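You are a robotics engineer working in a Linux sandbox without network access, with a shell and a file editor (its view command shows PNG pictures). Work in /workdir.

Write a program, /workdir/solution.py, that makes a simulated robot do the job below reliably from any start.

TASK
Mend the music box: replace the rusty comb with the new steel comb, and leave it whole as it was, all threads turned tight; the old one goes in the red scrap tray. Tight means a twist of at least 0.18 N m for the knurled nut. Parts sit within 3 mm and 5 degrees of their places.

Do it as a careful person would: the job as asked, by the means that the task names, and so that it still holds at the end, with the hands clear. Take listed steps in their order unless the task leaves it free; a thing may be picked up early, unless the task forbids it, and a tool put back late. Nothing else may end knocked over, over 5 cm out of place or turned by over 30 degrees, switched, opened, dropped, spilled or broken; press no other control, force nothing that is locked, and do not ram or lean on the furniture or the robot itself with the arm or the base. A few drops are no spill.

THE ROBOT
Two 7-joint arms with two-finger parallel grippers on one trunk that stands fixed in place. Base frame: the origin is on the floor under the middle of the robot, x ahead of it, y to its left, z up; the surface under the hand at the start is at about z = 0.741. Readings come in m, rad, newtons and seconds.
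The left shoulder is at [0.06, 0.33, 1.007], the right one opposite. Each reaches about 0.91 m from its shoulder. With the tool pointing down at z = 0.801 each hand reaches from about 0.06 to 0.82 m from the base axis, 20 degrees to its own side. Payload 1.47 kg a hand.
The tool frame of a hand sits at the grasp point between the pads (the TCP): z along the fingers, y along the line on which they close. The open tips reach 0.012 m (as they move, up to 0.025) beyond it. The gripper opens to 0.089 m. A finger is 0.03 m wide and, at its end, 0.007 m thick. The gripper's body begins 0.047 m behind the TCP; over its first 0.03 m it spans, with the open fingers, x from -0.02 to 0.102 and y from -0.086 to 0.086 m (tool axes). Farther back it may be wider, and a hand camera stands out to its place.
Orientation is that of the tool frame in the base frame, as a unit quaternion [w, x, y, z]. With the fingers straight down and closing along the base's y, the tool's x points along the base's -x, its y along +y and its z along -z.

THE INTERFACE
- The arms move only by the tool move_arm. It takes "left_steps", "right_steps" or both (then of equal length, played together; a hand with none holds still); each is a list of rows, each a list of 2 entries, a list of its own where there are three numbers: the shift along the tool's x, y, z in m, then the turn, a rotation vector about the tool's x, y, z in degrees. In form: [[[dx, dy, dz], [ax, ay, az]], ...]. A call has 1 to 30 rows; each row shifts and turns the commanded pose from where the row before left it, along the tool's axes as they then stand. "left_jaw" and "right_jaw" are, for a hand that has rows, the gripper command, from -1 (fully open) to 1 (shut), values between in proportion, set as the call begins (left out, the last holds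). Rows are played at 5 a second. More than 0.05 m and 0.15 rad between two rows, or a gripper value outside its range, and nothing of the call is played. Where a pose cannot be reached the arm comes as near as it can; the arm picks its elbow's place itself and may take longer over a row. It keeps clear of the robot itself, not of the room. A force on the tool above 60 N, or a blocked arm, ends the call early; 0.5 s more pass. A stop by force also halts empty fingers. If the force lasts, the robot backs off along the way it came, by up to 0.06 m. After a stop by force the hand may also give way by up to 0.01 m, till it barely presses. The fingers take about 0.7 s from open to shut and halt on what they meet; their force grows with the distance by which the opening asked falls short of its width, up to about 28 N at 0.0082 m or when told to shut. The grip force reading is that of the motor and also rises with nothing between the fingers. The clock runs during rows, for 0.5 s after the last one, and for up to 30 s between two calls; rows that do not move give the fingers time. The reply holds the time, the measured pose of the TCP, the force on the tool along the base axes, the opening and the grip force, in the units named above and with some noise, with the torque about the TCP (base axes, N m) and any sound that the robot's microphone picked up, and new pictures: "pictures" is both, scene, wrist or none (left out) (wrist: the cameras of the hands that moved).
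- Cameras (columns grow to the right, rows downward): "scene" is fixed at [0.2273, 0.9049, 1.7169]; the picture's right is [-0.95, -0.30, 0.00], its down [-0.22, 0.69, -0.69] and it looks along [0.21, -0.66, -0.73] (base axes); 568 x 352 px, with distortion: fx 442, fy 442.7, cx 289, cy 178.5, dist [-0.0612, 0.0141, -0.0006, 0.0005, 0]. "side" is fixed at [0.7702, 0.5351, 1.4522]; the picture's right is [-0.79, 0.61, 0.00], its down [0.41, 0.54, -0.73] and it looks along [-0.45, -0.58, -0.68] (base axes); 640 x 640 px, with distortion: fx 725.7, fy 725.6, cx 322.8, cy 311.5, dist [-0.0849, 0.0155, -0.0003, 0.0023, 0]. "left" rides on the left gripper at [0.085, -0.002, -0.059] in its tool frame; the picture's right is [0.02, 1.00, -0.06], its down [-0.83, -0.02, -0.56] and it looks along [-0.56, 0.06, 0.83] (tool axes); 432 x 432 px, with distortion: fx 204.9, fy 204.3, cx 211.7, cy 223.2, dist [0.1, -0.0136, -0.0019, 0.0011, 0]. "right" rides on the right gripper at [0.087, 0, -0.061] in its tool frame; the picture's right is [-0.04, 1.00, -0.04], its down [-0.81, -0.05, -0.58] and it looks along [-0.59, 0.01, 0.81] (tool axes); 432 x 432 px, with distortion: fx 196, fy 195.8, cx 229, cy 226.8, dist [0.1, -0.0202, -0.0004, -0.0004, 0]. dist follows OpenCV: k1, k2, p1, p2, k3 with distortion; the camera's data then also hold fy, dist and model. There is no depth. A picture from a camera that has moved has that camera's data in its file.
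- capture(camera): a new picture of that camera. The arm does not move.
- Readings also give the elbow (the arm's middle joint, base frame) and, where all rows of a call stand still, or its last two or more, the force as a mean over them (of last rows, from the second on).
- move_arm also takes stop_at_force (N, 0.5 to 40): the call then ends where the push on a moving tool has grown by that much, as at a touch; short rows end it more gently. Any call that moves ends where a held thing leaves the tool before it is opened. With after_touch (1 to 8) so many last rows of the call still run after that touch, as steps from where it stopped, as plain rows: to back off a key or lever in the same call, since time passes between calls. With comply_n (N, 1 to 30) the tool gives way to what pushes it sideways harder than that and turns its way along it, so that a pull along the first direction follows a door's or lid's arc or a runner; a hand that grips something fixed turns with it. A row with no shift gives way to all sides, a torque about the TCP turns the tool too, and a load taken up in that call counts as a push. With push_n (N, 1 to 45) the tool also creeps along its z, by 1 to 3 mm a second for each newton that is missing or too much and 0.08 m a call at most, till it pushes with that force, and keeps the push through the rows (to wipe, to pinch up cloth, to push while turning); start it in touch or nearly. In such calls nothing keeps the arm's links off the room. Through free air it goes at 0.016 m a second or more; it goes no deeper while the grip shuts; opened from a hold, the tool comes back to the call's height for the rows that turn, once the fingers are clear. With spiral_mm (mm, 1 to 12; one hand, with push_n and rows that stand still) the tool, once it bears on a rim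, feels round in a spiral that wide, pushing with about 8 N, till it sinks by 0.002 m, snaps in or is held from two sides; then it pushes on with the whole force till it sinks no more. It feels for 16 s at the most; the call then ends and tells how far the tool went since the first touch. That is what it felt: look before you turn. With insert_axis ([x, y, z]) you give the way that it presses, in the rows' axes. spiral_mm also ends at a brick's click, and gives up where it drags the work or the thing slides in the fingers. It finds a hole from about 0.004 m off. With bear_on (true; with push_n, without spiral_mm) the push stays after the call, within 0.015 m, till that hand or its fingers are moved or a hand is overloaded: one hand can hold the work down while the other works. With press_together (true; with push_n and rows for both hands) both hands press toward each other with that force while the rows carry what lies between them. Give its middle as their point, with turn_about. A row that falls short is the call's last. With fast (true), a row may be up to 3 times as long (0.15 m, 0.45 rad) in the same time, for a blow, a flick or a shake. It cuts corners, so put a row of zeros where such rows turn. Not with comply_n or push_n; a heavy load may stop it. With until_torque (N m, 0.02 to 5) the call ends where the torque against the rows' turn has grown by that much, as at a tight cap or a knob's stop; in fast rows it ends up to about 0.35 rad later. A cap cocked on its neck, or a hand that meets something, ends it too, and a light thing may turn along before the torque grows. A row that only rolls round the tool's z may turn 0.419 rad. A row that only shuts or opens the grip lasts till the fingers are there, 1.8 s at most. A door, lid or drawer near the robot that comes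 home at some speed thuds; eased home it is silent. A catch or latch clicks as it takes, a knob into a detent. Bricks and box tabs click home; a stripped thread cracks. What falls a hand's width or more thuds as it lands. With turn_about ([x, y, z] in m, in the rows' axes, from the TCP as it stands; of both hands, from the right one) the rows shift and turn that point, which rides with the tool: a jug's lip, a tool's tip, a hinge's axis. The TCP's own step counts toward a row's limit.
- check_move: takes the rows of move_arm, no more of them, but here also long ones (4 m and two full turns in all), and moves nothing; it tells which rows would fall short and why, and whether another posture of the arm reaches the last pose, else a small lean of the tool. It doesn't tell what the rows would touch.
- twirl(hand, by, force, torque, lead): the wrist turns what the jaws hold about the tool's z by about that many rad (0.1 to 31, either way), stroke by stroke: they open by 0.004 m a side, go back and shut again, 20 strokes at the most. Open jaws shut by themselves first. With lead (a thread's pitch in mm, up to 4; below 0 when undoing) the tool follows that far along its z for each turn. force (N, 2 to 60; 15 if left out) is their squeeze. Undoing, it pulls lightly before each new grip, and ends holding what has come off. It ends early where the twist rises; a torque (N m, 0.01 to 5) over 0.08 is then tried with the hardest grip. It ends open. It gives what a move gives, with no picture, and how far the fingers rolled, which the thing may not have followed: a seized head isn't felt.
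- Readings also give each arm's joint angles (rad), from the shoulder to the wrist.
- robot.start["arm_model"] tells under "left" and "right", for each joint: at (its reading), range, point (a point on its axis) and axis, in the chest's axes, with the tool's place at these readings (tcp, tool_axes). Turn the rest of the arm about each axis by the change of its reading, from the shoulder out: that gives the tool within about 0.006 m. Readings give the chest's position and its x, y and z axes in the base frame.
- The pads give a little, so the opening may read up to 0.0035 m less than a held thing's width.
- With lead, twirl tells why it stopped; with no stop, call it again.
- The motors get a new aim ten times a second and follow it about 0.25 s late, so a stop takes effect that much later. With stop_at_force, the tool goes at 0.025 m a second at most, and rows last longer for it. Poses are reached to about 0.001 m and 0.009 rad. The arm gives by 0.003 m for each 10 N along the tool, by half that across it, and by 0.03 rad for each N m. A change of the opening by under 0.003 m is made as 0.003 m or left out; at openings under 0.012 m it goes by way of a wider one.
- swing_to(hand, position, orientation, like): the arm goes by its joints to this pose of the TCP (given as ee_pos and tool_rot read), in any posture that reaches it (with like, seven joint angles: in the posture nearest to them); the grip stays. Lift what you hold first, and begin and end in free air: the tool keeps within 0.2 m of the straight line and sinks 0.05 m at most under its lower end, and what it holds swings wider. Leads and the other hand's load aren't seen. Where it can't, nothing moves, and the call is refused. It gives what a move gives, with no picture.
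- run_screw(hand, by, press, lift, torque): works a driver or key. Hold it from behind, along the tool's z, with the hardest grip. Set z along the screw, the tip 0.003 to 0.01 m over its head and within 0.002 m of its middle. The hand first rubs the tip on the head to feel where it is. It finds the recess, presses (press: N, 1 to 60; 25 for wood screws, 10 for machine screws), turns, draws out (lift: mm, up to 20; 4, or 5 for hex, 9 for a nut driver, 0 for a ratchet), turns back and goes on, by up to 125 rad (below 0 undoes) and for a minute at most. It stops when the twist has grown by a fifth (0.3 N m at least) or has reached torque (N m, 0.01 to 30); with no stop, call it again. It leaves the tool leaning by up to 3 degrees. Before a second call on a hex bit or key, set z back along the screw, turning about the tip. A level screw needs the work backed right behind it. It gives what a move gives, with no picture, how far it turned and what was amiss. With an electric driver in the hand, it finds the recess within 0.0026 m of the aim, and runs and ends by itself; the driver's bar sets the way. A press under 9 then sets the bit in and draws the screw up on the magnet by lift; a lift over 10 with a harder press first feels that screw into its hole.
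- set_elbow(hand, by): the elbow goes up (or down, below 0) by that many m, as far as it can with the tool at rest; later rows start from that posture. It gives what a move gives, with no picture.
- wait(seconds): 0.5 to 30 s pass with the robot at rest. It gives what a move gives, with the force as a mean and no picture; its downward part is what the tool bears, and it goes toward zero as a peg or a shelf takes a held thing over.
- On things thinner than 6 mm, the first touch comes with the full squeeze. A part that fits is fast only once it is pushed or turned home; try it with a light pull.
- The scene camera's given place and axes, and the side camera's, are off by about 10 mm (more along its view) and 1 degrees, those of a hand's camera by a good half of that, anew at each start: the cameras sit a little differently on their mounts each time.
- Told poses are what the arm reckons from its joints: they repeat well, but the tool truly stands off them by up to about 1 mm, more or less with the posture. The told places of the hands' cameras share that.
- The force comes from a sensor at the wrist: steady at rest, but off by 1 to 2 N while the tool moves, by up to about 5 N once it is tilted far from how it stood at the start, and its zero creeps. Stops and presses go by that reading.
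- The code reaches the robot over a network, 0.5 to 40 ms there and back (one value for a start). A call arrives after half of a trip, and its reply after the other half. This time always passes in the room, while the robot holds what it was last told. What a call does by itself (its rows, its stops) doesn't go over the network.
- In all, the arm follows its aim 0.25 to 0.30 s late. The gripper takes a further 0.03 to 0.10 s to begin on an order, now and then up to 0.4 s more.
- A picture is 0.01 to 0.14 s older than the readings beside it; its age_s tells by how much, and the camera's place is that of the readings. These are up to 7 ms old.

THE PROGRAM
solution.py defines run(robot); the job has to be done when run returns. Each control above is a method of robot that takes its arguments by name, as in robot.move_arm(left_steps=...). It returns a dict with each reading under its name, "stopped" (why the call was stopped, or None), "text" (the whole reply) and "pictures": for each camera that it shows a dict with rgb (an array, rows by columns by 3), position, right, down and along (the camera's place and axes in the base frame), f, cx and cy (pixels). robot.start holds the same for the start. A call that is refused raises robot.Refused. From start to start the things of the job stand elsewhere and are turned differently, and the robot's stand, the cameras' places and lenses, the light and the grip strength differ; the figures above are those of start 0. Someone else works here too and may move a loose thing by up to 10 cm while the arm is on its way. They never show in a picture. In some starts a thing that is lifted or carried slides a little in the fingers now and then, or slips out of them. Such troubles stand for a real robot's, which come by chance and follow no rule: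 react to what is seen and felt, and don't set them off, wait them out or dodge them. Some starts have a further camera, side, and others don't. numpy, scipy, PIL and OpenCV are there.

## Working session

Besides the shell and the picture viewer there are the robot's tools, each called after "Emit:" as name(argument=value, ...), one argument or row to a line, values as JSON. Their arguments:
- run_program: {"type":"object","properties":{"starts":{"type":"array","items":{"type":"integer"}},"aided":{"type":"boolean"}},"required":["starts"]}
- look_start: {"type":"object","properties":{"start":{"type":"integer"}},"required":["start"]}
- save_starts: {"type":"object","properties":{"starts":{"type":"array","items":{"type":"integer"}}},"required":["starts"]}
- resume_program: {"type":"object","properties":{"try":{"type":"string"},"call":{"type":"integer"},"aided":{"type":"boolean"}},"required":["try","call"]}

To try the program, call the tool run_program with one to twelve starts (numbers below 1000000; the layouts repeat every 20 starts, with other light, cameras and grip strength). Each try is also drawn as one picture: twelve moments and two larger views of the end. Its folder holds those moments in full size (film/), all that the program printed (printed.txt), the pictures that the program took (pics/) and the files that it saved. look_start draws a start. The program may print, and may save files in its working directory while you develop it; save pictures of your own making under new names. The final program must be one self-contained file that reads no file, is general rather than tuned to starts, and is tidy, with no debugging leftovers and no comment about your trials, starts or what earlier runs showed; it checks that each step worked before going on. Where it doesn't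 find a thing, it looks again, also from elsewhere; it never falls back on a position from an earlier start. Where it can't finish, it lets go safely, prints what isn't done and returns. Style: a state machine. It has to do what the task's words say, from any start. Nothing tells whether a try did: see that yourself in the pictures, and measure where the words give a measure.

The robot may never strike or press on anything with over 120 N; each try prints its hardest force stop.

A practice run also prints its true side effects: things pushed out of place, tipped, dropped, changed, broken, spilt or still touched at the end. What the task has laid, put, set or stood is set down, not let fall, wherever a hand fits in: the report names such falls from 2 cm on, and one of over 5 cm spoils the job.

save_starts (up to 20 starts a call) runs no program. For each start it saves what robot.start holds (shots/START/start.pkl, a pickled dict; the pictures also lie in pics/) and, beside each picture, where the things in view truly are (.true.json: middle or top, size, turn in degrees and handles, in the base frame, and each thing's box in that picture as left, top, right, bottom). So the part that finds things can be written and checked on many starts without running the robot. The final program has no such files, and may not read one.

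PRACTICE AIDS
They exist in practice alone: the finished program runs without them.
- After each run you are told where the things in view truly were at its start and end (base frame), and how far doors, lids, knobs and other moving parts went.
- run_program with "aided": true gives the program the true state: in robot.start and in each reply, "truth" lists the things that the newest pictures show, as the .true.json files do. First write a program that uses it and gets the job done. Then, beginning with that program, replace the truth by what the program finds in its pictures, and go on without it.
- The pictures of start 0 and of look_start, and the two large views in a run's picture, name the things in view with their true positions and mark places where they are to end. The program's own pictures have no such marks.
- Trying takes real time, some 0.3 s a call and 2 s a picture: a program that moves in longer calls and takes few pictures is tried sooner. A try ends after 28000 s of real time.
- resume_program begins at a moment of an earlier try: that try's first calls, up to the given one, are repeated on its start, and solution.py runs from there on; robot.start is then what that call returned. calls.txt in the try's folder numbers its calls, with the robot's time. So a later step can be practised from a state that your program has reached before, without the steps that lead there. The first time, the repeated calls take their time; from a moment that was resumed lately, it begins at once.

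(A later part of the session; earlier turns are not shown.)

```bash
cd /workdir && sed -n 1,440p src/e_job.py
```

```text
# ---------------------------------------------------------------- the workshop

class Workshop:
    """What is known of the bench, and the moves that keep clear of it."""

    ROUND_TRIP = ((20, 0.19, 0.02), (90, 0.2, 0), (90, 0.145, 0.02), (150, 0.16, 0.03), (210, 0.2, 0.02),
                  (270, 0.18, 0.01))

    def __init__(self, robot):
        self.arms = [Arm(robot, "left"), Arm(robot, "right")]
        self.box = self.scale = self.tray = self.bench = None
        self.parts = []
        self.held = None
        self.grip = None

    @property
    def table(self):
        return self.box.p[2]

    @property
    def held_pose(self):
        return self.arm.tool @ self.grip.inverse()

    def other(self, arm):
        return self.arms[arm is self.arms[0]]

    def place_box(self, box):
        self.box = box
        for part in self.parts:
            if part.on_studs:
                part.pose = box @ part.seat

    def solids(self, without=None):
        parts = [(part.pose, part.solid) for part in self.parts
                 if part.pose is not None and part not in (without, self.held)]
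        return [(self.box, BOX_SOLID * self.scale), (self.tray.pose, self.tray.solid)] + parts

    def obstacles(self, without=None):
        return np.concatenate([pose(skin(solid)) for pose, solid in self.solids(without)] + [self.bench.leaflet])

    def sunk(self, points, without, depth=0.004):
        """Which points lie that deep in the table or in a thing."""
        inside = points[..., 2] < self.table - depth / 2
        for pose, solid in self.solids(without):
            core = grown(solid[np.ptp(solid, axis=1).min(1) > 2 * depth], -depth)
            if len(core):
                inside |= gap(pose, core, points) == 0
        return inside

    def load(self, view):
        """The held part, as a solid that hides things in a view."""
        return [(view.tool @ self.grip.inverse(), grown(self.held.solid, 0.004))] if self.held else []

    def clearance(self, pose, solid, points):
        """How far a solid stays from the points; nothing if it dips into the table."""
        if pose(corners(solid))[..., 2].min() < self.table - 0.0015:
            return 0.0
        near = points[norm(points[:, :2] - pose.p[:2]) < (0.15 if pose.R[2, 2] ** 2 > 0.95 else 0.33)]
        return gap(pose, solid, near).min(initial=1.0)

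    def lowest(self, aim, outer, points, margin):
        """The lowest height for the tool at which its blocks, given by their corners, stay clear."""
        level = Pose.level([aim[0], aim[1], 0], aim[3])
        outer = level.inside(tool_pose(np.r_[aim[:2], 0, aim[3:]])(outer))
        low, high = outer.min(1) - margin, outer.max(1) + margin
        points = level.inside(points[norm(points[:, :2] - aim[:2]) < np.abs(outer[..., :2]).max() * 1.5 + margin])
        under = ((points[:, None, :2] > low[:, :2]) & (points[:, None, :2] < high[:, :2])).all(-1)
        return (np.where(under, points[:, None, 2], 0).max(0, initial=self.table) - low[:, 2]).max()

    def floor(self, aims, opening=None):
        """The lowest safe height of the tool at each aim."""
        outer, margin = corners(hand_solid(max(self.arm.opening, opening or 0))), 0.02
        if self.held:
            outer, margin = np.r_[outer, self.grip.inside(corners(self.held.solid))], 0.009
        points = self.obstacles()
        return np.array([self.lowest(aim, outer, points, margin) for aim in aims])

    def way(self, aims, opening=None):
        """A path through the aims that rises over what is in the way; with a part it keeps low."""
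        legs = []
        for start, goal in zip([self.arm.aim, *aims], aims):
            change = goal - start
            leg = np.linspace(start, goal, int(max(norm(change[:2]) / 0.012, np.abs(change[3:]).sum() / 0.1)) + 2)
            height = np.maximum(leg[:, 2].min() if self.held else leg[:, 2],
                                maximum_filter1d(self.floor(leg, opening), 3))
            leg[:, 2] = np.minimum(np.maximum.accumulate(height), np.maximum.accumulate(height[::-1])[::-1])
            legs.append(leg)
        return np.concatenate(legs)

    def travel(self, *aims, opening=None):
        path = self.way(aims, opening)
        if path[0, 2] > self.arm.aim[2] + 0.004:
            self.arm.follow(path[:1], step=0.012)
        self.arm.glide([*path[1:], aims[-1]], 0.012 if self.held else 0.02, opening)

    def withdraw(self, arm):
        """Takes an empty hand back along its fingers and up, out of the work."""
        back = drawn_back(arm.aim, 0.05)
        arm.glide([back, raised(back, max(self.table + 0.16 - back[2], 0))], 0.01)

    def rest(self, arm):
        goal = arm.upright([0.3, 0.42 * arm.sign, self.table + 0.3], 0.6 * arm.sign)
        if norm(arm.aim[:3] - goal[:3]) > 0.02:
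            working, held = self.arm, self.held
            self.arm, self.held = arm, None
            try:
                self.withdraw(arm)
                self.travel(goal)
                arm.unwind()
            finally:
                self.arm, self.held = working, held

    def use(self, arm):
        """Makes an arm the working one, with its camera calibrated and the other out of the way."""
        self.rest(self.other(arm))
        self.arm = arm
        if not arm.calibrated:
            self.measure_box()

    def nearest_arm(self, point):
        return min(self.arms, key=lambda arm: norm((point - arm.shoulder)[:2]) - 0.12 * (arm is self.arm))

    def look_down(self, point, height, yaw=None, ahead=0.05):
        """A view from above a point; ahead puts the tool beyond it, and so the camera over it."""
        arm = self.arm
        yaw = arm.upright(point, arm.aim[3] if yaw is None else yaw)[3]
        goal = arm.upright(point + UP * height + ahead * heading(yaw), yaw)
        for _ in range(20):
            if arm.reaches(goal):
                break
            outward = goal[:3] - arm.shoulder
            step = unit(outward * [1, 1, 0]) * (0.015 if norm(outward[:2]) < 0.4 else -0.015)
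            goal = arm.upright(goal[:3] + step, yaw)
        goal[2] = max(goal[2], *self.floor([goal], 0.089))
        self.travel(goal, opening=None if self.held else 0.089)
        return arm.look()

    def spot_box(self, attempt, first):
        """Finds the box roughly, from high up; gives the view, or None."""
        middle = self.box((BOX_MIDDLE * self.scale, 0, 0))
        view = self.look_down(middle, 0.26 + 0.02 * attempt, self.box.yaw + self.arm.sign * (0.4 + 0.8 * attempt), 0)
        box, scale, score = find_box([view], middle, 0.28)
        if score < 0.4:
            return None
        if np.cos(box.yaw - self.box.yaw) < 0:
            box = half_turned(box, scale)
        if first:
            self.scale = scale
        self.place_box(box @ Pose((BOX_MIDDLE * (scale - self.scale), 0, 0)))
        return view

    def measure_box(self, first=False, moved=False):
        """Measures the box from all round and gives the views; an uncalibrated camera is calibrated on it."""
        arm = self.arm
        for attempt in range(5):
            if (first or moved or attempt) and not self.spot_box(attempt, first):
                continue
            order = 1 if arm.twist(arm.aim) < np.pi else -1
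            views = [self.look_down(self.box.p, height, self.box.yaw + arm.sign * np.radians(angle), ahead)
                     for angle, height, ahead in self.ROUND_TRIP[::order]][::order]
            for box in (self.box, half_turned(self.box, self.scale))[:1 + first]:
                box, scale, edges, bores = calibrate(views, box, self.scale, first, not arm.calibrated, self.load)
                if edges > 0.55 and (bores > 0.6 or not first):
                    self.scale, arm.calibrated = scale, True
                    self.place_box(box)
                    return views
        raise GiveUp("the music box can't be made out")

    def check_box(self, view):
        fit = Fit([view], plate_shape(self.scale), self.box, [0.005, 0.005, 0, 0, 0, 0.03], (0.005, 0.002),
                  box_cover(self.box, self.scale) + self.load(view))
        along, across = np.abs((fit.pose.p - self.box.p) @ view.tool.R[:, :2])
        if fit.edges < 0.45 or along > 0.0035 or across > 0.002 or abs(wrap(fit.pose.yaw - self.box.yaw)) > 0.018:
            self.measure_box(moved=fit.edges < 0.45)
            raise Setback("the box has been moved")

    def touch(self, point, yaw):
        """Feels with shut fingers for a level face at about a point; gives how much higher it is."""
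        arm = self.arm
        aim = arm.upright(point + UP * FINGER_TIP, yaw)
        self.travel(raised(aim, 0.045), opening=0.012)
        self.check_box(arm.look())
        if not arm.feel(raised(aim, 0.012), 4, 0.004):
            arm.feel(raised(aim, -0.015), 3, 0.001)
        arm.pause(2)
        rise = arm.tool.p[2] - aim[2]
        arm.glide([raised(aim, 0.05)], 0.01)
        return rise

    def measure_tray(self):
        for attempt in range(4):
            view = self.look_down(self.tray.pose.p, 0.16 + 0.03 * attempt, self.arm.sign * 0.8 * attempt, 0.03)
            solids = [(self.box, BOX_SOLID * self.scale)] + self.load(view)
            tray, score = find_tray([view], self.tray.pose.p * [1, 1, 0] + UP * self.table, 0.25, solids)
            if score < 0.4:
                continue
            moved = norm(tray.pose.p - self.tray.pose.p) > 0.035
            self.tray = tray
            if tray.refit([view], solids) > 0.55 and not moved:
                return view
        raise GiveUp("the scrap tray can't be made out")

    # ---- finding a part

    def spot_steel_comb(self, views):
        grid = level_grid(np.array([0.48, 0, self.table + 0.006]), (0.28, 0.6), 0.002)
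        outline = scaled(rectangle(-0.025, 0.025, -0.055, 0.055, 0), self.scale)
        solids = [(pose, grown(solid, 0.005)) for pose, solid in self.solids()]
        best = search(views, [outline], grid, np.radians(np.arange(-90, 90, 4)), greyness, solids,
                      self.bench.at(self.bench.inset, grid) > 0.02)
        return peaks(best, grid, 1, 0.05)[0][1].shifted(-UP * 0.006)

    def spot_level(self, part, view, centre):
        """The best fit of a part that lies level on the table round a centre, or None."""
        shape, solids = part.shape, self.solids(part)
        outline = np.concatenate([shape.outline] + [circle(*hole, shape.bore, 12) for hole in shape.holes])
        yaws = [0] if part.round else part.pose.yaw + np.radians(np.arange(-90, 90, 3))
        grid = level_grid(centre + UP * part.height, 0.19, 0.0012)
        free = np.all([gap(pose, solid, grid) > 0.004 for pose, solid in solids[2:]], 0)
        best = search([view], [outline[outline[:, 0] < part.width]], grid, yaws, None, solids, free)
        fits = [Fit([view], shape, pose @ Pose.level(-UP * part.height, flip), part.slack(0.003, 0.001),
                    (0.003, 0.0015), solids)
                for _, pose, _ in peaks(best, grid, 5, 0.02) for flip in (0, np.pi)[:1 + part.toothed]]
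        fits = [fit for fit in fits if part.borne_out(fit) and part.looks_right(view, fit.pose)]
        return max(fits, key=lambda fit: fit.edges + 0.5 * fit.holes, default=None)

    def hunt(self, part, changes, centre, half):
        """The part's pose, whatever it is, if the changes show it round the centre."""
        def sunk(points):
            return self.sunk(points, part)

        hints = [pose.shifted(UP * by) for pose in (part.pose, self.box @ part.seat)
                 for by in np.arange(-0.05, 0.04, 0.002)]
        hints = [hint for hint in hints if norm((hint.p - centre)[:2]) < half]
        hunt = Hunt(part.body, changes, changed_places(changes, centre, half, sunk), hints, sunk)
        pose = hunt.pose
        if pose.tilt > np.pi / 2 and not (part.round or part.toothed):
            pose = pose @ Pose(UP * part.height, turn([0, np.pi, 0]))
        return pose, hunt.cover + 6 * hunt.edges

    def inspect(self, part, point, changes=()):
        """Looks closely at a place from three sides; gives True if the part is there, lying any way."""
        arm = self.arm
        centre = point * [1, 1, 0] + UP * self.table
        aim = np.r_[centre, 0, 0, 0]
        twists = sorted((1.2, np.pi, 2 * np.pi - 1.2), reverse=bool(arm.twist(arm.aim) > np.pi))
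        views = [self.look_down(point, 0.1, arm.twisted(aim, twist)[3], 0.015) for twist in twists]
        solids = self.solids(part)
        unknown = [(pose, grown(solid, 0.003)) for pose, solid in solids]
        close = [Change(view, None, self.table, solids, unknown) for view in views]
        pose, score = self.hunt(part, [*close, *close, *changes], centre, 0.07)
        if score < (0.7 if part.round else 1.3) or not any(part.looks_right(view, pose) for view in views):
            return False
        part.pose, part.sure = pose, True
        sinking = part.points()[:, 2].min() - self.table
        if sinking < 0.003:
            part.pose = pose.shifted(-UP * sinking)
        return True


# ---------------------------------------------------------------- the plans

ASIDE, TRAY, STUDS = "aside", "into the tray", "onto the studs"


class Planner(Workshop):
    """Chooses grips, places and routes for the step at hand."""

    def __init__(self, robot):
        super().__init__(robot)
        self.steps = []

    @property
    def part(self):
        return self.steps[0][0]

    @property
    def place(self):
        return self.steps[0][1]

    def choose_grip(self, pose):
        """The best arm, grip and opening to take the part from a pose, or None."""
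        part, best = self.part, (np.inf, None)
        points = self.obstacles(part)
        for grip, spare in product(part.grips, (0.014, 0.007)):
            tool = pose @ grip.pose
            cost = grip.cost + 0.1 * (spare < 0.01) + 5 * (np.pi - tool.tilt) ** 2
            if cost > best[0] or np.pi - tool.tilt > 0.85:
                continue
            room = self.clearance(tool, hand_solid(grip.width + spare), points)
            for arm in self.arms if room > 0.001 else ():
                aim = arm.aim_at(tool)
                if not arm.reaches(aim):
                    continue
                total = cost + 60 * max(0.008 - room, 0) + 0.3 * (arm is not self.arm)
                total += 0.03 * abs(arm.twist(aim) - 2.2) + 3 * max(-0.1 - arm.sign * aim[1], 0)
                if self.place != ASIDE and grip.upright:
                    goal = self.final_pose(arm, grip.pose)
                    total += 1.5 if goal is None else 0.02 * abs(arm.aim_at(goal @ grip.pose)[3] - aim[3])
                if total < best[0]:
                    best = (total, (arm, grip, grip.width + spare))
        return best[1]

    def hover(self, aim, opening):
        """The aim from which the fingers go straight to a grip."""
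        aims = np.array([drawn_back(aim, back) for back in np.arange(0.045, 0.13, 0.005)])
        return next(iter(aims[aims[:, 2] > self.floor(aims, opening) - 0.008]), aims[-1])

    def final_pose(self, arm, grip):
        """Where the part ends this step if it is held so, or None if the arm can't get it there."""
        part = self.part
        if self.place == TRAY:
            poses = [self.tray.pose @ Pose.level(UP * TRAY_FLOOR, flip) @ Pose((0.006 - part.body.middle[0], 0, 0))
                     for flip in (0, np.pi)]
        elif norm(grip.p[:2]) > 0.004 or grip.R[2, 2] > -0.998:
            return None
        elif part.round:
            yaws = self.box.yaw + arm.sign * np.pi / 2 - grip.yaw + np.array([0, 0.5, -0.5])
            poses = [Pose.level(self.box(part.seat.p), yaw) for yaw in yaws]
        else:
            poses = [self.box @ part.seat]
        return next((pose for pose in poses if arm.reaches(arm.aim_at(pose @ grip))), None)

    def parking_pose(self):
        """A free place nearby for the held part, from which it can be taken straight to its end."""
        part, arm, bench, points = self.held, self.arm, self.bench, self.obstacles()
        size = norm(part.solid[..., :2]).max()
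        spots = bench.grid[::3, ::3] * [1, 1, 0] + UP * self.table
        spots = spots[(bench.room[::3, ::3] > size + 0.015) & (bench.inset[::3, ::3] > size + 0.035)]
        costs = norm(spots - self.held_pose.p) + 1.5 * np.maximum(0.16 - bench.at(bench.inset, spots), 0)
        costs += 1.5 * np.maximum(self.box.inside(spots)[:, 0] - 0.03, 0) + np.maximum(-arm.sign * spots[:, 1], 0)
        plain = [grip.pose for grip in part.grips if grip.cost == 0]
        hand, fallback = hand_solid(part.width + 0.016), None
        for spot in spots[np.argsort(costs)]:
            if norm((points - spot)[:, :2]).min() < 0.045:
                continue
            poses = [Pose.level(spot, self.held_pose.yaw + by) for by in np.radians(range(0, 360, 15))]
            for pose in sorted(poses, key=lambda pose: norm(arm.aim_at(pose @ self.grip)[3:] - arm.aim[3:])):
                aim = arm.aim_at(pose @ self.grip)
                under_hand = np.linspace(aim, drawn_back(aim, 0.3), 8)
                if (not arm.reaches(aim, 0.2) or bench.at(bench.room, under_hand).min() < 0.02
                        or self.clearance(pose, part.solid, points) < 0.035
                        or self.clearance(pose @ self.grip, hand, points) < 0.015):
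                    continue
                fallback = fallback or pose
                if self.place == ASIDE or any(
                        other.reaches(other.aim_at(pose @ grip)) and self.final_pose(other, grip)
                        and self.clearance(pose @ grip, hand, points) > 0.01
                        for other in self.arms for grip in plain):
                    return pose
        if fallback is None:
            raise GiveUp(f"there is no room for the {part.name}")
        return fallback

    def low_route(self, goal):
        """The aims by which the held part gets to a goal with the least of its way high up."""
        arm, bench = self.arm, self.bench
        low = self.table + self.grip.p[2] + 0.01
        chains = [[arm.aim], [goal]]
        for side in (1, -1):
            corner, end = (self.box(np.array([x, side * 0.21, 0]) * self.scale) for x in (0.17, 0))
            chains += [chain for chain in ([end], [corner, end], [end, corner])
                       if bench.at(bench.inset, chain).min() > 0.07]
        routes = [[np.r_[spot[:2], low, end[3:]] for spot in chain] for chain in chains for end in (arm.aim, goal)]
        routes = [[goal]] + [route + [goal] for route in routes if all(arm.reaches(aim) for aim in route)]
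        return min(routes, key=lambda route: (self.way(route)[:, 2] - low + 0.01).sum())

    def meeting(self, taker):
        """Where the working hand offers its part so that the other can take it from above, and that grip."""
        part, giver, points = self.held, self.arm, self.obstacles()
        fingers = self.grip(skin(hand_solid(giver.opening + 0.01), 0.004))
        outer, best = corners(hand_solid(0.06)), (np.inf, None)
        for grip in part.grips:
            if (not grip.upright or grip.cost > best[0]
                    or gap(grip.pose, hand_solid(grip.width + 0.007), fingers).min() < 0.003):
                continue
            apart = (self.grip.R[:, 2] - grip.pose.R[:, 2]) * giver.sign
            across = Rotation.align_vectors([[0, -1, 0]], [apart])[0].as_matrix()
            for roll in np.radians(range(0, 360, 30)):
                pose = Pose([0.42, 0, self.table + 0.18], turn([0, roll, 0]) @ across)
                aims = [(arm, arm.aim_at(pose @ hold)) for arm, hold in ((giver, self.grip), (taker, grip.pose))]
                cost = grip.cost + sum(0.05 * (arm.twist(aim) - np.pi) ** 2 + 0.3 * norm(aim[4:]) for arm, aim in aims)
                if cost < best[0] and all(arm.reaches(aim) and norm(aim[4:]) < 1.7
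                                          and self.lowest(aim, outer, points, 0.015) < aim[2] for arm, aim in aims):
                    best = (cost, (pose, grip))
        if best[1] is None:
            raise GiveUp(f"the {part.name} can't be turned over")
        return best[1]

    def drag_plan(self):
        """How shut fingers can slide the part to where it can be gripped: their aim on it, and the shift."""
        part, arm = self.part, self.arm
        points, own = self.obstacles(part), part.points()
        wedged = self.sunk(own, part, 0.002).sum() + 3
        ways = [heading(part.pose.yaw + angle) for angle in np.radians(range(0, 360, 45))]
        for length in np.arange(0.01, 0.17, 0.01):
            ways = [way for way in ways if self.sunk(own + way * length, part, 0.002).sum() <= wedged]
            good = [way for way in ways if self.choose_grip(part.pose.shifted(way * (length - 0.01)))]
            if good:
                break
        else:
            raise GiveUp(f"the {part.name} can't be reached")
        shift = length * max(good, key=lambda way: way @ sum(good))
        outer = corners(hand_solid(0))
        for spot in sorted(own[::3], key=lambda spot: norm(spot - part.middle) - 2 * spot[2]):
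            for yaw in part.pose.yaw + np.radians([90, 270, 0, 180]):
                aim = arm.upright(spot, yaw)
                aim[2] = self.lowest(aim, outer, own, -0.003) + 0.003
                if arm.reaches(aim) and all(self.lowest(aim + np.r_[shift * share, 0, 0, 0], outer, points, 0.002) < aim[2]
                                            for share in np.linspace(0, 1, 6)):
                    return aim, shift
        raise GiveUp(f"the {part.name} can't be reached")


# ---------------------------------------------------------------- the job

TORQUE, LEAD = 0.24, 1.1
THREAD = 0.008


class Job(Planner):
    """The state machine. Each state is a method that gives the name of the next one."""

    def __init__(self, robot):
        super().__init__(robot)
        self.setbacks = 0
        self.fitter = self.overview = self.reference = self.origin = None
        self.choice = self.opening = self.goal = None
        self.regrip = False

    def run(self, state="survey"):
        while state != "done":
            try:
                state = getattr(self, state)()
            except (Setback, self.arm.robot.Refused) as setback:
                print(f"{state}: {setback}")
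                self.setbacks += 1
```

```bash
cd /workdir && sed -n 440,884p src/e_job.py
```

```text
                self.setbacks += 1
                state = "recover" if self.setbacks < 15 else "give_up" if self.setbacks < 18 else "done"
            except GiveUp as reason:
                print(reason)
                self.setbacks = 15
                state = "give_up"

    # ---- finding the things

    def survey(self):
        for x, y, z in ((0.38, 0.2, 1.1), (0.46, 0.17, 1.15), (0.32, 0.26, 1.15)):
            for arm in self.arms:
                arm.follow([arm.upright([x, y * arm.sign, z], 0)], opening=0.089)
            views = [arm.look() for arm in self.arms]
            centre = np.array([0.45, 0, TABLE_GUESS])
            self.box, self.scale, box_score = find_box(views, centre, (0.3, 0.5))
            self.tray, tray_score = find_tray(views, centre, (0.3, 0.6), [(self.box, BOX_SOLID * self.scale)])
            if box_score > 0.42 and tray_score > 0.42:
                self.tray.refit(views)
                self.bench = Bench(views, self.table, self.solids())
                self.overview = views
                return "calibrate"
        raise GiveUp("the music box or the scrap tray isn't in sight")

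    def calibrate(self):
        self.arm = self.fitter = self.nearest_arm(self.box.p)
        self.rest(self.other(self.arm))
        self.measure_box(first=True)
        scale = self.scale
        nuts = [make_nut("left nut", scale, STUD_Y), make_nut("right nut", scale, -STUD_Y)]
        bar, old, new = make_bar(scale), make_comb("rusty comb", "rust", scale), make_comb("steel comb", "steel", scale)
        self.parts = [*nuts, bar, old, new]
        for part in (*nuts, bar, old):
            part.on_studs = True
        self.place_box(self.box)
        rise = self.touch(self.box((0, 0, NUT_SEAT * scale)), self.box.yaw + self.arm.sign * np.pi / 2)
        if abs(rise) > 0.012:
            self.arm.calibrated = False
            raise Setback("the fingers didn't feel what the camera saw")
        self.arm.mount[:3] += self.arm.look().told.R.T @ UP * rise
        self.place_box(self.box.shifted(UP * rise))
        self.tray.pose.p[2] = self.table
        self.bench = Bench(self.overview, self.table, self.solids())
        new.pose, new.sure = self.spot_steel_comb(self.overview), False
        self.steps = [(nuts[0], ASIDE), (nuts[1], ASIDE), (bar, ASIDE), (old, TRAY),
                      (new, STUDS), (bar, STUDS), (nuts[0], STUDS), (nuts[1], STUDS)]
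        return "begin_step"

    def begin_step(self):
        self.setbacks = 0
        if not self.steps:
            return "finish"
        print(f"{self.part.name} {self.place}")
        return "prepare"

    def prepare(self):
        """Measures the box afresh; its pictures will also show by their change where a part has fallen."""
        self.use(self.fitter)
        self.reference, self.origin = self.measure_box(), self.part.pose
        if self.place == TRAY:
            self.use(self.nearest_arm(self.tray.pose.p))
            self.measure_tray()
        return "locate" if self.part.sure else "search_table"

    def end_step(self):
        self.steps.pop(0)
        return "begin_step"

    def search_box(self):
        """Looks for a fallen part by what has changed on and round the box."""
        part = self.part
        self.use(self.fitter)
        unknown = [(self.origin, grown(part.solid, 0.003))]
        changes = [Change(view, earlier, self.table + PLATE_TOP, self.solids(part), unknown)
                   for view, earlier in zip(self.measure_box(), self.reference)]
        pose, score = self.hunt(part, changes, self.box.p, 0.35)
        for point in [pose(part.body.middle)] * bool(score > 0.5) + [part.middle]:
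            self.use(self.nearest_arm(point))
            if self.inspect(part, point, changes):
                return "found"
        return "search_table"

    def search_table(self):
        """Looks for the part round where it was last, then farther out."""
        part = self.part
        last = part.middle * [1, 1, 0] + UP * self.table
        for dx, dy, height in ((0, 0, 0.17), (0, 0, 0.22), (-0.1, 0, 0.2), (0, 0.15, 0.2), (0, -0.15, 0.2),
                               (0.12, 0, 0.2), (0, 0.3, 0.2), (0, -0.3, 0.2)):
            centre = last + [dx, dy, 0]
            self.use(self.nearest_arm(centre))
            view = self.look_down(centre, height, self.arm.aim[3] + (height > 0.21))
            fit = self.spot_level(part, view, centre)
            if fit and not part.fallen:
                part.pose, part.sure, part.on_studs = fit.pose, True, False
                self.origin = part.pose
                return "locate"
            solids = self.solids(part)
            change = Change(view, None, self.table, solids, [(pose, grown(solid, 0.005)) for pose, solid in solids])
            pose, score = (fit.pose, np.inf) if fit else self.hunt(part, [change], centre, 0.12)
            if score > 1 and part.looks_right(view, pose) and self.inspect(part, pose(part.body.middle)):
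                return "found"
        raise GiveUp(f"the {part.name} isn't in sight")

    def found(self):
        """Decides what to do with a part that has turned up."""
        part = self.part
        offset = (self.box @ part.seat).inside(part.pose.p)
        level = part.pose.tilt < 0.05
        part.on_studs = level and norm(offset[:2]) < 0.004 and offset[2] < 0.01
        part.fallen = not part.on_studs and not (level and part.pose.p[2] < self.table + 0.002)
        if self.place == TRAY and self.tray.holds(part):
            return "end_step"
        if self.place == ASIDE and not part.fallen and self.clearance(part.pose, part.solid, self.obstacles(part)) > 0.025:
            return "end_step"
        return "locate"

    def locate(self):
        """Chooses a grip, and looks closely on the way to it."""
        part = self.part
        plan = self.choose_grip(part.pose)
        if plan is None:
            return "drag"
        arm, self.choice, self.opening = plan
        if not self.choice.upright and not self.other(arm).calibrated:
            self.use(self.other(arm))
        self.use(arm)
        aim = arm.aim_at(part.pose @ self.choice.pose)
        views = [] if part.on_studs or part.fallen else [self.look_down(part.pose.p, 0.14, aim[3])]
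        self.travel(self.hover(aim, self.opening), opening=self.opening)
        if part.on_studs:
            self.check_box(arm.look())
        elif not part.fallen:
            fit = Fit([*views, arm.look()], part.shape, part.pose, part.slack(0.005, 0.002), (0.004, 0.002, 0.0015),
                      self.solids(part))
            if not part.borne_out(fit) or fit.holes < 0.55:
                part.sure = False
                raise Setback(f"the {part.name} isn't where it was")
            part.pose = fit.pose
        return "grasp"

    def drag(self):
        """Slides a part that lies where the fingers can't get round it."""
        part = self.part
        self.use(self.nearest_arm(part.middle))
        arm, (aim, shift) = self.arm, self.drag_plan()
        self.travel(self.hover(aim, 0), opening=0)
        part.sure, part.fallen = False, True
        if arm.feel(raised(aim, -0.006), 2, 0.002):
            arm.drag(shift, 5)
        raise Setback(f"the {part.name} had to be slid clear")

    # ---- taking a part

    def holding(self, arm, grip):
        return abs(arm.opening - grip.width) < 0.0045

    def measure_grip(self):
        """Updates where the part sits in the fingers; gives False if it isn't seen there."""
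        part, view = self.held, self.arm.look()
        pose = self.held_pose
        slack = [0.0005, 0.0005, 0.005, 0, 0, 0] if part.round else [0.005, 0.005, 0.005, 0, 0, 0.02]
        fit = Fit([view], part.shape, pose, slack, (0.007, 0.003, 0.0015))
        if fit.holes < 0.45:
            return False
        if norm((fit.pose.p - pose.p)[:2]) < 0.0015:
            slack[:2] = 0.0003, 0.0003
            fit = Fit([view], part.shape, Pose([*pose.p[:2], fit.pose.p[2]], fit.pose.R), slack, (0.002, 0.0015))
        self.grip = fit.pose.inverse() @ view.tool
        return True

    def grasp(self):
        part, arm = self.part, self.arm
        aim = arm.aim_at(part.pose @ self.choice.pose)
        arm.settle(self.hover(aim, self.opening))
        part.sure = False
        if arm.feel(aim, 5, 0.004):
            if norm(arm.aim[:3] - aim[:3]) > 0.0025:
                raise Setback(f"the fingers met something on the way to the {part.name}")
            arm.follow([raised(arm.aim, 0.001)])
        if part.round and part.on_studs:
            return "unscrew"
        arm.pause(4, opening=0)
        if not self.holding(arm, self.choice):
            raise Setback(f"the {part.name} isn't between the fingers")
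        self.held, self.regrip = part, part.fallen
        self.grip = self.choice.pose if part.fallen else part.pose.inverse() @ arm.tool
        if not (part.on_studs or part.fallen or self.measure_grip()):
            self.held = None
            raise Setback(f"the {part.name} doesn't sit right in the fingers")
        return "lift"

    def unscrew(self):
        """Undoes the nut till a light pull lifts it."""
        nut, arm = self.part, self.arm
        level, rolled = arm.aim[2], 0
        for _ in range(14):
            rolled += arm.twirl(-10 if 0 < rolled < 25 else -5, lead=-LEAD)
            if "nothing" in arm.stopped:
                break
            if arm.aim[2] < level - 0.002:
                nut.sure = True
                break
            if "come off" in arm.stopped or (arm.stopped or rolled > 25) and self.comes_up():
                self.held, self.grip, self.regrip = nut, self.choice.pose, False
                return "lift"
        raise Setback(f"the {nut.name} didn't come off")

    def comes_up(self):
        arm = self.arm
        seated = arm.aim
        arm.pause(4, opening=0)
        resting = arm.force()
        if not arm.feel(raised(seated, 0.006), 7, 0.001) and resting[2] - arm.force()[2] < 3.5:
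            return True
        arm.follow([seated], step=0.002)
        arm.pause(3, opening=self.opening)
        return False

    def lift(self):
        part, arm = self.part, self.arm
        start = arm.aim
        top = raised(start, max(self.floor([start])[0] + 0.003 - start[2], 0.012))
        for _ in range(5):
            if not arm.feel(top, 12, 0.003):
                part.on_studs = part.tight = False
                return "carry"
            top[:2] += self.ease(np.zeros(3))
        arm.feel(np.r_[arm.aim[:2], start[2:]], 15)
        self.held = None
        raise Setback(f"the {part.name} sticks")

    def ease(self, resting):
        """Gives way to the sideways force on the tool; gives the shift."""
        shift = np.clip((self.arm.force() - resting)[:2] * 0.0003, -0.001, 0.001)
        self.arm.follow([self.arm.aim + np.r_[shift, 0, 0, 0, 0]])
        return shift

    def hand_over(self):
        """Passes a part that lay on its side or back to the other hand, which takes it from above."""
        part, giver, taker = self.part, self.arm, self.other(self.arm)
        pose, grip = self.meeting(taker)
        offer = giver.aim_at(pose @ self.grip)
        self.travel(np.r_[giver.aim[:2], offer[2], giver.aim[3:]])
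        self.travel(offer)
        pose, views = self.held_pose, []
        for back in (0.1, 0.04):
            taker.glide([drawn_back(taker.aim_at(pose @ grip.pose), back)], opening=grip.width + 0.014)
            views.append(taker.look())
        fit = Fit(views, part.shape, pose, [0.002] * 3 + [0.02] * 3, (0.005, 0.003, 0.0015),
                  [(giver.tool, hand_solid(giver.opening + 0.002))])
        if not part.borne_out(fit):
            raise Setback(f"the {part.name} isn't seen in the other hand")
        aim = taker.aim_at(fit.pose @ grip.pose)
        taker.settle(drawn_back(aim, 0.025))
        taker.feel(aim, 4)
        taker.pause(4, opening=0)
        if not self.holding(taker, grip):
            raise Setback(f"the other hand didn't get the {part.name}")
        self.arm, self.choice, self.grip = taker, grip, grip.pose
        giver.pause(3, opening=giver.opening + 0.01)
        self.rest(giver)
        self.travel(taker.upright(aim[:3], aim[3]))
        return "carry"

    # ---- bringing it to its place

    def carry(self):
        part, arm = self.part, self.arm
        if not self.choice.upright:
            return "hand_over"
        seen = not self.regrip and self.measure_grip()
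        self.goal = None
        if self.place == TRAY or (self.place == STUDS and seen):
            self.goal = self.final_pose(arm, self.grip)
        if self.goal is None:
            self.goal, state, height = self.parking_pose(), "set_aside", 0.016
        elif self.place == TRAY:
            state, height = "scrap", TRAY_RIM + 0.009
        else:
            state, height = "put_on", STUD_TIP * self.scale - part.seat.p[2] + 0.011
        aim = raised(arm.aim_at(self.goal @ self.grip), height)
        if state == "put_on":
            aim[:3] -= heading(aim[3]) * (0.03 + heading(aim[3]) @ (aim[:3] - self.box.p))
        self.travel(*self.low_route(aim))
        return state

    def set_down(self):
        """Lowers the part to the goal till it touches, and lets go."""
        part, arm = self.held, self.arm
        self.measure_grip()
        above, aim = arm.aim, arm.aim_at(self.goal @ self.grip)
        touched = arm.feel(raised(aim, -0.008), 3, 0.0015)
        if not touched or arm.tool.p[2] > aim[2] + 0.01:
            arm.follow([above], step=0.005)
            self.bench.room[norm((self.bench.grid - self.goal.p)[..., :2]) < 0.04] = 0
            raise Setback(f"the {part.name} found no level place")
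        part.pose = Pose([*self.held_pose.p[:2], self.goal.p[2]], self.goal.R)
        self.let_go()

    def let_go(self):
        arm = self.arm
        arm.pause(3, opening=self.choice.width + 0.01)
        self.held = None
        arm.glide([raised(arm.aim, 0.05)], 0.008)

    def lies_there(self, part, view):
        fit = Fit([view], part.shape, part.pose, part.slack(0.003, 0), (0.004, 0.002), self.solids(part))
        part.sure = part.borne_out(fit)
        part.fallen = not part.sure
        if part.sure:
            part.pose = fit.pose
        return part.sure

    def set_aside(self):
        self.set_down()
        if not self.lies_there(self.part, self.arm.look()):
            raise Setback(f"the {self.part.name} doesn't lie as it was put")
        return "end_step" if self.place == ASIDE else "prepare"

    def scrap(self):
        part, view = self.part, self.arm.look()
        rim = Fit([view], self.tray.shape, self.tray.pose, [0.003, 0.003, 0, 0, 0, 0.03], (0.004, 0.002),
                  [(self.box, BOX_SOLID * self.scale)] + self.load(view))
        if rim.edges < 0.45 or norm(rim.pose.p - self.tray.pose.p) > 0.004:
            self.measure_tray()
            raise Setback("the tray has been moved")
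        self.set_down()
        self.lies_there(part, self.arm.look())
        if not self.lies_there(part, self.measure_tray()) or not self.tray.holds(part):
            raise Setback(f"the {part.name} isn't in the tray")
        return "end_step"

    def put_on(self):
        """Threads the part onto the studs, feeling for them if it lands on their tips."""
        part, arm = self.part, self.arm
        self.check_box(arm.look())
        self.regrip = True
        tips = STUD_TIP * self.scale - part.seat.p[2]
        arm.glide([raised(arm.aim_at(self.goal @ self.grip), tips + 0.011)], 0.012)
        if not self.measure_grip():
            raise Setback(f"the {part.name} doesn't sit right in the fingers")
        home = arm.aim_at(self.goal @ self.grip)
        arm.settle(raised(home, tips + 0.004))
        resting, height = arm.force(), np.inf
        for _ in range(6):
            arm.feel(np.r_[arm.aim[:2], home[2] - 0.004, home[3:]], 6, 0.0015)
            if arm.tool.p[2] - home[2] > tips - 0.0045:
                self.measure_grip()
            before, height = height, self.held_pose.p[2] - self.goal.p[2]
            if height < (tips - 0.0045 if part.round else 0.008 if height > before - 0.0005 else 0.0025):
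                part.on_studs, part.sure, part.pose = True, True, self.box @ part.seat
                self.ease(resting)
                if part.round:
                    return "tighten"
                self.let_go()
                return "check_seat"
            if height > tips - 0.0045 and not self.grope(resting):
                break
            self.ease(resting)
        arm.follow([np.r_[arm.aim[:2], home[2] + tips + 0.014, home[3:]]], step=0.003)
        raise Setback(f"the {part.name} won't go onto the studs")

    def grope(self, resting):
        """Slides the part round on the studs' tips under a light push; gives True once it sinks."""
        arm = self.arm
        pressed, level = raised(arm.aim, -0.0025), arm.tool.p[2]
        for radius, count in ((0, 1), (0.0012, 6), (0.0024, 10)):
            for offset in circle(0, 0, 0, radius, count)[:, :3]:
                arm.follow([pressed + np.r_[offset, 0, 0, 0]], step=0.001)
                if arm.force()[2] - resting[2] < 2.5 and arm.tool.p[2] < level - 0.0012:
                    return True
        return False

    def tighten(self):
        """Runs the nut down till it takes the torque, with the fingertips clear of the bar."""
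        nut, arm = self.part, self.arm
        x, y, _ = self.held_pose.p
        arm.pause(3, opening=nut.width + 0.01)
        self.held = None
        on_bar = nut.pose.p[2] + FINGER_TIP
        rolled, verdict = 0, ""
        while rolled < 55 and not verdict:
            left = max(THREAD * self.scale - rolled * LEAD / (2000 * np.pi), 0)
            if not rolled or arm.aim[2] < on_bar + nut.grip_height + left - 0.002:
                arm.settle(np.r_[x, y, on_bar + nut.grip_height + left, arm.aim[3], 0, 0])
            rolled += 0.5 + arm.twirl(14, lead=LEAD if left else 0.1, torque=TORQUE)
            verdict = arm.stopped if arm.aim[2] > on_bar + 0.001 else ""
        slipped = re.search(r"slip, at about ([\d.]+)", verdict)
        nut.tight = "rose to the torque" in verdict or bool(slipped and float(slipped[1]) > 0.21)
        arm.glide([raised(arm.aim, 0.04)], 0.008)
        return "check_seat"

    def check_seat(self):
        """Feels whether the part is all the way down; a cocked nut takes the torque too, but stands proud."""
        part = self.part
        rise = self.touch(part.pose((0, 0, part.height)), self.box.yaw + self.arm.sign * np.pi / 2)
        if abs(rise) > 0.0025 or part.round and not part.tight:
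            part.tight, part.sure = False, part.round and -0.0025 < rise < 0.01
            raise Setback(f"the {part.name} isn't fast on its seat")
        return "end_step"

    # ---- trouble, and the end

    def recover(self):
        arm, idle = self.arm, self.other(self.arm)
        idle.pause(3, opening=min(idle.opening + 0.01, 0.089))
        self.rest(idle)
        arm.pause(2)
        if self.held and self.holding(arm, self.choice):
            return "carry"
        if self.held:
            lost, self.held = self.held, None
            lost.pose, lost.sure, lost.on_studs, lost.fallen = self.held_pose, False, False, True
        else:
            arm.pause(3, opening=max(arm.opening, min(arm.opening + 0.008, self.opening or 0)))
        self.withdraw(arm)
        if self.setbacks > 2:
            self.rest(arm)
        if not self.steps:
            return "survey"
        if self.part.tight:
            return "check_seat"
        if self.part.sure:
            return "prepare"
        return "search_box" if self.part.fallen or self.part.on_studs else "search_table"

    def finish(self):
        for arm in self.arms:
            self.rest(arm)
        print("The music box is mended.")
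        return "done"

    def give_up(self):
        print("Not done:", ", ".join(f"{part.name} {place}" for part, place in self.steps) or "the whole job")
        if self.held:
            self.travel(self.arm.upright(self.arm.aim[:3] + UP * 0.02, self.arm.aim[3]))
            self.arm.feel(np.r_[self.arm.aim[:2], self.table + FINGER_TIP, self.arm.aim[3:]], 3, 0.003)
            self.let_go()
        for arm in self.arms if self.bench else ():
            self.rest(arm)
        return "done"


def run(robot):
    Job(robot).run()
```

```bash
cd /workdir && cat devwrap.py dev_solution.py drop_data.py t_common.py t6.py lv.py vw.py ed.py build.py; ls runs
```

```text
"""dev only: runs prog.Job with logging; keeps prints tiny."""
import sys,pickle,builtins,traceback,copy,os,json
sys.path.insert(0,'/workdir')
import numpy as np
np.set_printoptions(precision=4,suppress=True,linewidth=200)
import importlib.util
def load_prog(path):
    spec=importlib.util.spec_from_file_location('prog',path); m=importlib.util.module_from_spec(spec); sys.modules['prog']=m; spec.loader.exec_module(m); return m
LOG=[None]; N=[0]; REC=[]; TRUTH={}; SHORT=[]
def log(*a):
    LOG[0].write(' '.join(str(x) for x in a)+'\n'); LOG[0].flush()
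class Spy:
    def __init__(s,r): s.r=r; s.start=r.start; s.Refused=r.Refused; s.t=0
    def __getattr__(s,k):
        f=getattr(s.r,k)
        def g(**kw):
            N[0]+=1
            r=f(**kw); s.t=r.get('t',s.t)
            side=kw.get('hand') or ('left' if 'left_steps' in kw else 'right')
            if 'truth' in r:
                for t in r['truth']: TRUTH.setdefault(t['name'],[])
                for n in {t['name'] for t in r['truth']}: TRUTH[n]=[t for t in r['truth'] if t['name']==n]
            if side+'_ee_pos' in r:
                o={a:b for a,b in kw.items() if not a.endswith('steps')}
                extra=[l for l in r['text'].split('\n') if not l.startswith(('left_','right_','chest','t:','stopped','truth','left joints','right joints'))]
                log('   #%d %.1f %s %s n%d'%(N[0],s.t,k[:5],side[0],len(kw.get(side+'_steps',[]))),o,'p',r[side+'_ee_pos'],'F',r.get(side+'_mean force',r[side+'_contact_force']),'T',r[side+'_ft_torque'],'w',r[side+'_grip_width'],'j',np.round(r[side+'_joint angles'],1)[[0,1,2,6]],r['stopped'] or '',extra or '')
            return r
        return g
def state_of(job):
    j=copy.copy(job); d=dict(j.__dict__); robots=[a.robot for a in job.arms]; replies=[a.reply for a in job.arms]
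    for a in job.arms: a.robot=None; a.reply={k:v for k,v in a.reply.items() if k not in('pictures',)}
    try: return pickle.dumps(d)
    finally:
        for a,r,q in zip(job.arms,robots,replies): a.robot=r; a.reply=q
def main(robot,path='/workdir/prog.py',patch=None,resume=None):
    import shutil; shutil.copy(path,'prog_used.py')
    P=load_prog('prog_used.py'); LOG[0]=open('log.txt','w'); spy=Spy(robot)
    def say(*a):
        log('SAY',*a); SHORT.append(' '.join(map(str,a)))
    P.print=say
    look=P.Arm.look
    def look2(a):
        v=look(a); v.call=N[0]
        REC.append(dict(call=N[0],hand=a.side,pic=a.reply['pictures'][a.side],p=v.tool.p,R=v.tool.R,w=a.opening,mount=a.mount.copy(),truth=a.reply.get('truth'),state=STATE[0],held=job.held.name if job.held else None))
        log('      view',N[0],'aim',a.aim,'err',((a.measured()-a.aim)*1e3).round(1),'twist model %.2f true %.2f'%(a.twist(a.aim),a.read('joint angles')[6]+np.pi))
        return v
    P.Arm.look=look2
    init=P.Fit.__init__
    def init2(f,views,shape,pose,slack,*a,**k):
        init(f,views,shape,pose,slack,*a,**k)
        if STATE[0]!='search_table' or f.edges>0.5: log('      fit',[getattr(v,'call',0) for v in views],'n%d h%d'%(len(shape.outline),len(shape.holes)),f.pose.p,'yaw %.1f tilt %.1f'%(np.degrees(f.pose.yaw),np.degrees(f.pose.tilt)),'d',((f.pose.p-pose.p)*1e3).round(1),'e %.2f h %.2f'%(f.edges,f.holes))
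    P.Fit.__init__=init2
    cal=P.calibrate
    def cal2(views,*a):
        r=cal(views,*a); log('      calib',r[0].p,'%.2f s %.4f'%(np.degrees(r[0].yaw),r[1]),'e %.2f h %.2f'%r[2:4],views[0].mount); return r
    P.calibrate=cal2
    touch=P.Workshop.touch
    def touch2(*a):
        r=touch(*a); log('NOTE rise %.1f'%(r*1e3)); return r
    P.Workshop.touch=touch2
    grope=P.Job.grope
    def grope2(j,*a):
        n=N[0]; r=grope(j,*a); log('NOTE grope',r,(N[0]-n)//2); return r
    P.Job.grope=grope2
    hunt=P.Hunt.__init__
    def hunt2(h,body,changes,*a):
        hunt(h,body,changes,*a); m=h.pose(body.middle); log('NOTE hunt',len(changes),m,'box',(job.box.inside(m)*1e3).round(),'tilt %.0f c %.2f e %.2f'%(np.degrees(h.pose.tilt),h.cover,h.edges))
    P.Hunt.__init__=hunt2
    P.View.__getstate__=lambda v: dict(v.__dict__,image=v.image.astype(np.uint8),fields={})
    P.View.__setstate__=lambda v,d: v.__dict__.update(d,image=d['image'].astype(np.float32))
    STATE=['']; SAVES={}
    job=P.Job(spy); state='survey'
    if resume:
        N[0]=resume[1]; sv=pickle.load(open('/workdir/runs/'+resume[0]+'/saves.pkl','rb')); k=max(c for c in sv if c<=N[0]); state,blob=sv[k]
        job.__dict__.update(pickle.loads(blob))
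        for a in job.arms:
            a.robot=spy
            if k!=N[0]: a.reply=robot.start; a.aim=a.measured()
    if patch: state=patch(P,job,log) or state
    for name in P.STATES if hasattr(P,'STATES') else 'survey calibrate begin_step prepare search_box search_table found drag hand_over locate grasp unscrew lift carry set_aside scrap put_on tighten recover finish give_up check_seat'.split():
        if hasattr(P.Job,name):
            def wrap(name,f):
                def g(self):
                    STATE[0]=name; tr=''
                    if self.steps:
                        key={'clamp bar':'brass clamp bar','left nut':'knurled nut','right nut':'knurled nut'}.get(self.part.name,self.part.name)
                        tr=[(t.get('centre'),t.get('yaw'),t.get('tilt')) for t in TRUTH.get(key,[])]
                    log('STATE',name,'call',N[0],'t',spy.t,tr,'grip',None if self.grip is None else (self.grip.p*1e3).round(1))
                    if name in('begin_step','put_on','recover','search_box','search_table','found','tighten','carry','hand_over','locate'):
                        ov=self.__dict__.pop('overview',None); SAVES[N[0]]=(name,state_of(self))
                        if ov: self.overview=ov
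                    return f(self)
                return g
            setattr(P.Job,name,wrap(name,getattr(P.Job,name)))
    try: job.run(state)
    except Exception: log(traceback.format_exc()); SHORT.append(traceback.format_exc()[-400:])
    pickle.dump(REC,open('views.pkl','wb')); pickle.dump(SAVES,open('saves.pkl','wb'))
    print('|'.join(s[:70] for s in SHORT if not s.endswith(('aside','onto the studs','into the tray')) or ':' in s)[-150:])
import sys; sys.path.insert(0,'/workdir')
import devwrap
def run(robot): devwrap.main(robot)
import sys; sys.path.insert(0,'/workdir')
import devwrap, numpy as np
def patch(P,job,log):
    rng=np.random.default_rng(int(abs(job.arms[0].aim[:3].sum())*1e5))
    def carry(self):
        part,arm=self.part,self.arm
        self.measure_grip(arm.look())
        side=rng.uniform(-1,1)*np.radians(100)+np.pi
        if part.toothed: side=(1 if part.metal=='steel' else -1)*np.radians(rng.uniform(50,170))
        d=P.heading(side); edge=min(0.13/abs(d[1]),(0.044 if d[0]<0 else .1)/abs(d[0]))+(0.01 if part.round else 0.03)
        p=part.seat.p*[1,1,0]+d*edge*rng.uniform(0.03,1)
        pose=self.box@P.Pose.level(p+P.UP*(P.STUD_TIP*self.scale+0.011),rng.normal()*P.norm(p)*3)
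        aim=arm.aim_at(pose@self.grip)
        if part.round: aim[3]=arm.aim[3]-0.3*arm.sign
        self.travel(aim)
        log('NOTE drop',part.name,pose.p.round(4).tolist(),'at',p.round(3))
        arm.pause(8,opening=part.width+0.006)
        return after(self)
    def after(self):
        part,arm=self.part,self.arm
        self.held=None; part.pose=None; part.on_studs=False; part.sure=False
        arm.glide([P.raised(arm.aim,0.04)])
        self.measure_box(); self.steps.pop(0)
        if not self.steps or self.steps[0][1]==P.STUDS and self.part.metal!='steel': return 'done'
        if self.place==P.TRAY: self.steps[0]=(self.part,P.ASIDE)
        return 'locate' if self.part.sure else 'search'
    rec=P.Job.recover
    def recover(self):
        if self.held and not self.holding(self.held):
            log('NOTE drop',self.part.name,self.arm.tool.p.tolist(),'real'); return after(self)
        return rec(self)
    P.Job.carry=carry; P.Job.recover=recover
def run(robot): devwrap.main(robot,patch=patch)
import pickle,glob,time,numpy as np,cv2
from prog import *
from vis0 import load,S,truth
from mont import rgbm
np.set_printoptions(precision=4,suppress=True,linewidth=200)
C=pickle.load(open('/workdir/cal.pkl','rb'))
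def mk(d,mount=None): return View(d['pic'],np.zeros(7) if mount is None else mount,Pose(d['p'],d['R']),d['w'])
def draw(v,pts,col=(0,255,0),k=3,im=None):
    if im is None: im=cv2.resize(v.image.astype(np.uint8),None,fx=k,fy=k,interpolation=cv2.INTER_CUBIC)
    uv=v.project(pts) if pts.shape[-1]==3 else pts
    for u in uv.reshape(-1,2): cv2.circle(im,(int((u[0]+.5)*k),int((u[1]+.5)*k)),1,col,-1)
    return im
from t_common import *
ims=[]
for n in S:
    D=load(n); T=truth(D); V=[mk(d) for d in D if d['tag']=='survey']; t=time.time()
    box,s,sc=find_box(V,np.array([.45,0,TABLE_GUESS]),(.3,.5)); sol=[(box,BOX_SOLID*s)]
    tray,ts=find_tray(V,np.array([.45,0,TABLE_GUESS]),(.3,.6),sol); e=tray.refit(V[1:],sol)
    tr=[t for d in D[:2] for t in d['truth'] if t['name']=='red scrap tray'][0]
    B=Bench(V,TABLE_GUESS,sol+[(tray.pose,tray.solid)])
    print(n,((box.p-T['m'])[:2]*1e3).round(),'%.0f %.2f %.2f'%(np.degrees(box.yaw-T['b']),s-T['s'],sc),'tray %.2f %.2f'%(ts,e),((tray.pose.p-tr['top'])[:2]*1e3).round(),((tray.half[::-1]*2-tr['size'])*1e3).round(),'%.1f'%(time.time()-t))
    a,va=V[0].flatten(B.grid); b,vb=V[1].flatten(B.grid); im=np.where(((B.grid[...,1]>0)&va|~vb)[...,None],a,b)*(va|vb)[...,None]
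    im[(B.room==0)&~B.beyond]=(0,255,0); im[B.beyond]=im[B.beyond]*.5+(0,0,120); L=B.leaflet; ii=np.rint((L[:,:2]-B.grid[0,0,:2])/.005).astype(int); im[ii[:,0],ii[:,1]]=np.outer((L[:,2]-.741)/.3,[255,0,0])
    ims.append(im[::-1,::-1].astype(np.uint8))
rgbm(ims,'v/a.png',3,2)
"""lv.py rundir from to : compact log by call range;  lv.py rundir : SAY/STATE only"""
import sys,re,glob
d=glob.glob('/workdir/runs/'+sys.argv[1].replace(':','_start'))[0]
L=open(d+'/log.txt').read().split('\n'); n=0
def short(l):
    l=re.sub(r'\[?"(left|right) joints allow[^"]*"\]?','',l)
    l=re.sub(r'stopped in row (\d+) \(\w+ hand\): the force on the tool changed.*',r'TOUCH\1',l)
    l=re.sub(r'(\d\.\d{4})\d+',r'\1',l)
    for a,b in (("{'pictures': 'wrist'}",'pic'),("'",""),('move_ ',''),('stop_at_force','saf'),('left_',''),('right_',''),(' {}',''),(',',''),('hand: left ',''),('hand: right ',''),('fingers rolled','rolled')): l=l.replace(a,b)
    l=re.sub(r'(?<![\d])0\.(?=\d)','.',l); l=re.sub(r' +',' ',l).replace('[ ','[').replace(' ]',']')
    return l[:230]
for l in L:
    m=re.match(r'\s+#(\d+)',l)
    if m: n=int(m.group(1))
    if len(sys.argv)==2:
        if l.startswith(('SAY','Trace','  File','NOTE')) or 'Error' in l: print(n,l[4:130])
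    elif int(sys.argv[2])<=n<=int(sys.argv[3]):
        if l.strip().startswith('view') and 'v' not in sys.argv[4:]: continue
        if 'T' not in sys.argv[4:]: l=re.sub(r' T \[[^\]]*\]','',l)
        print(short(l))
import pickle,glob,sys,numpy as np,cv2
from prog import *
from mont import rgbm
np.set_printoptions(precision=4,suppress=True,linewidth=200)
_c={}
def recs(run):
    if run not in _c: _c[run]={d['call']:d for d in pickle.load(open(glob.glob('/workdir/runs/'+run.replace(':','_start'))[0]+'/views.pkl','rb'))}
    return _c[run]
def mk(d): 
    v=View(d['pic'],d['mount'].copy(),Pose(d['p'],d['R']),d['w']); return v
def get(run,call): return mk(recs(run)[call])
def draw(v,pts,col=(0,255,0),k=2,im=None):
    if im is None: im=cv2.resize(v.image.astype(np.uint8),None,fx=k,fy=k,interpolation=cv2.INTER_CUBIC)
    uv=v.project(pts) if pts.shape[-1]==3 else pts
    for u in uv.reshape(-1,2): cv2.circle(im,(int((u[0]+.5)*k),int((u[1]+.5)*k)),1,col,-1)
    return im
if __name__=='__main__':
    ims=[]
    for a in sys.argv[1:]:
        if ':' in a: run=a; continue
        a=str(min(recs(run),key=lambda c:abs(c-int(a)))); im=recs(run)[int(a)]['pic']['rgb'].copy(); cv2.putText(im,run+' '+a,(2,14),0,.5,(255,255,255),1); ims.append(im)
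    rgbm(ims,'v/a.png',min(3,len(ims)),1)
def edit(path,*pairs):
    s=open('/workdir/src/'+path).read()
    for a,b in pairs:
        if isinstance(a,tuple):
            i=s.index(a[0]); j=s.index(a[1],i+1) if a[1] else len(s); s=s[:i]+b+s[j:]
        else:
            assert s.count(a)==1,(s.count(a),a); s=s.replace(a,b)
    open('/workdir/src/'+path,'w').write(s)
import glob
open('/workdir/prog.py','w').write(''.join(open(f).read() for f in sorted(glob.glob('/workdir/src/*.py'))))
002_start0
003_start0
004_start0
005_start0
006_start21
006_start22
006_start23
006_start25
006_start26
006_start27
006_start28
006_start31
006_start32
006_start36
006_start38
006_start39
007_start0
007_start21
007_start27
007_start32
008_start21
009_start0
010_start0
011_start0
011_start21
011_start22
011_start23
011_start25
011_start26
011_start27
011_start31
011_start32
011_start36
011_start38
011_start39
012_start1
012_start10
012_start13
012_start14
012_start15
012_start17
012_start2
012_start3
012_start4
012_start5
012_start8
012_start9
013_start15
014_start46
015_start13
```

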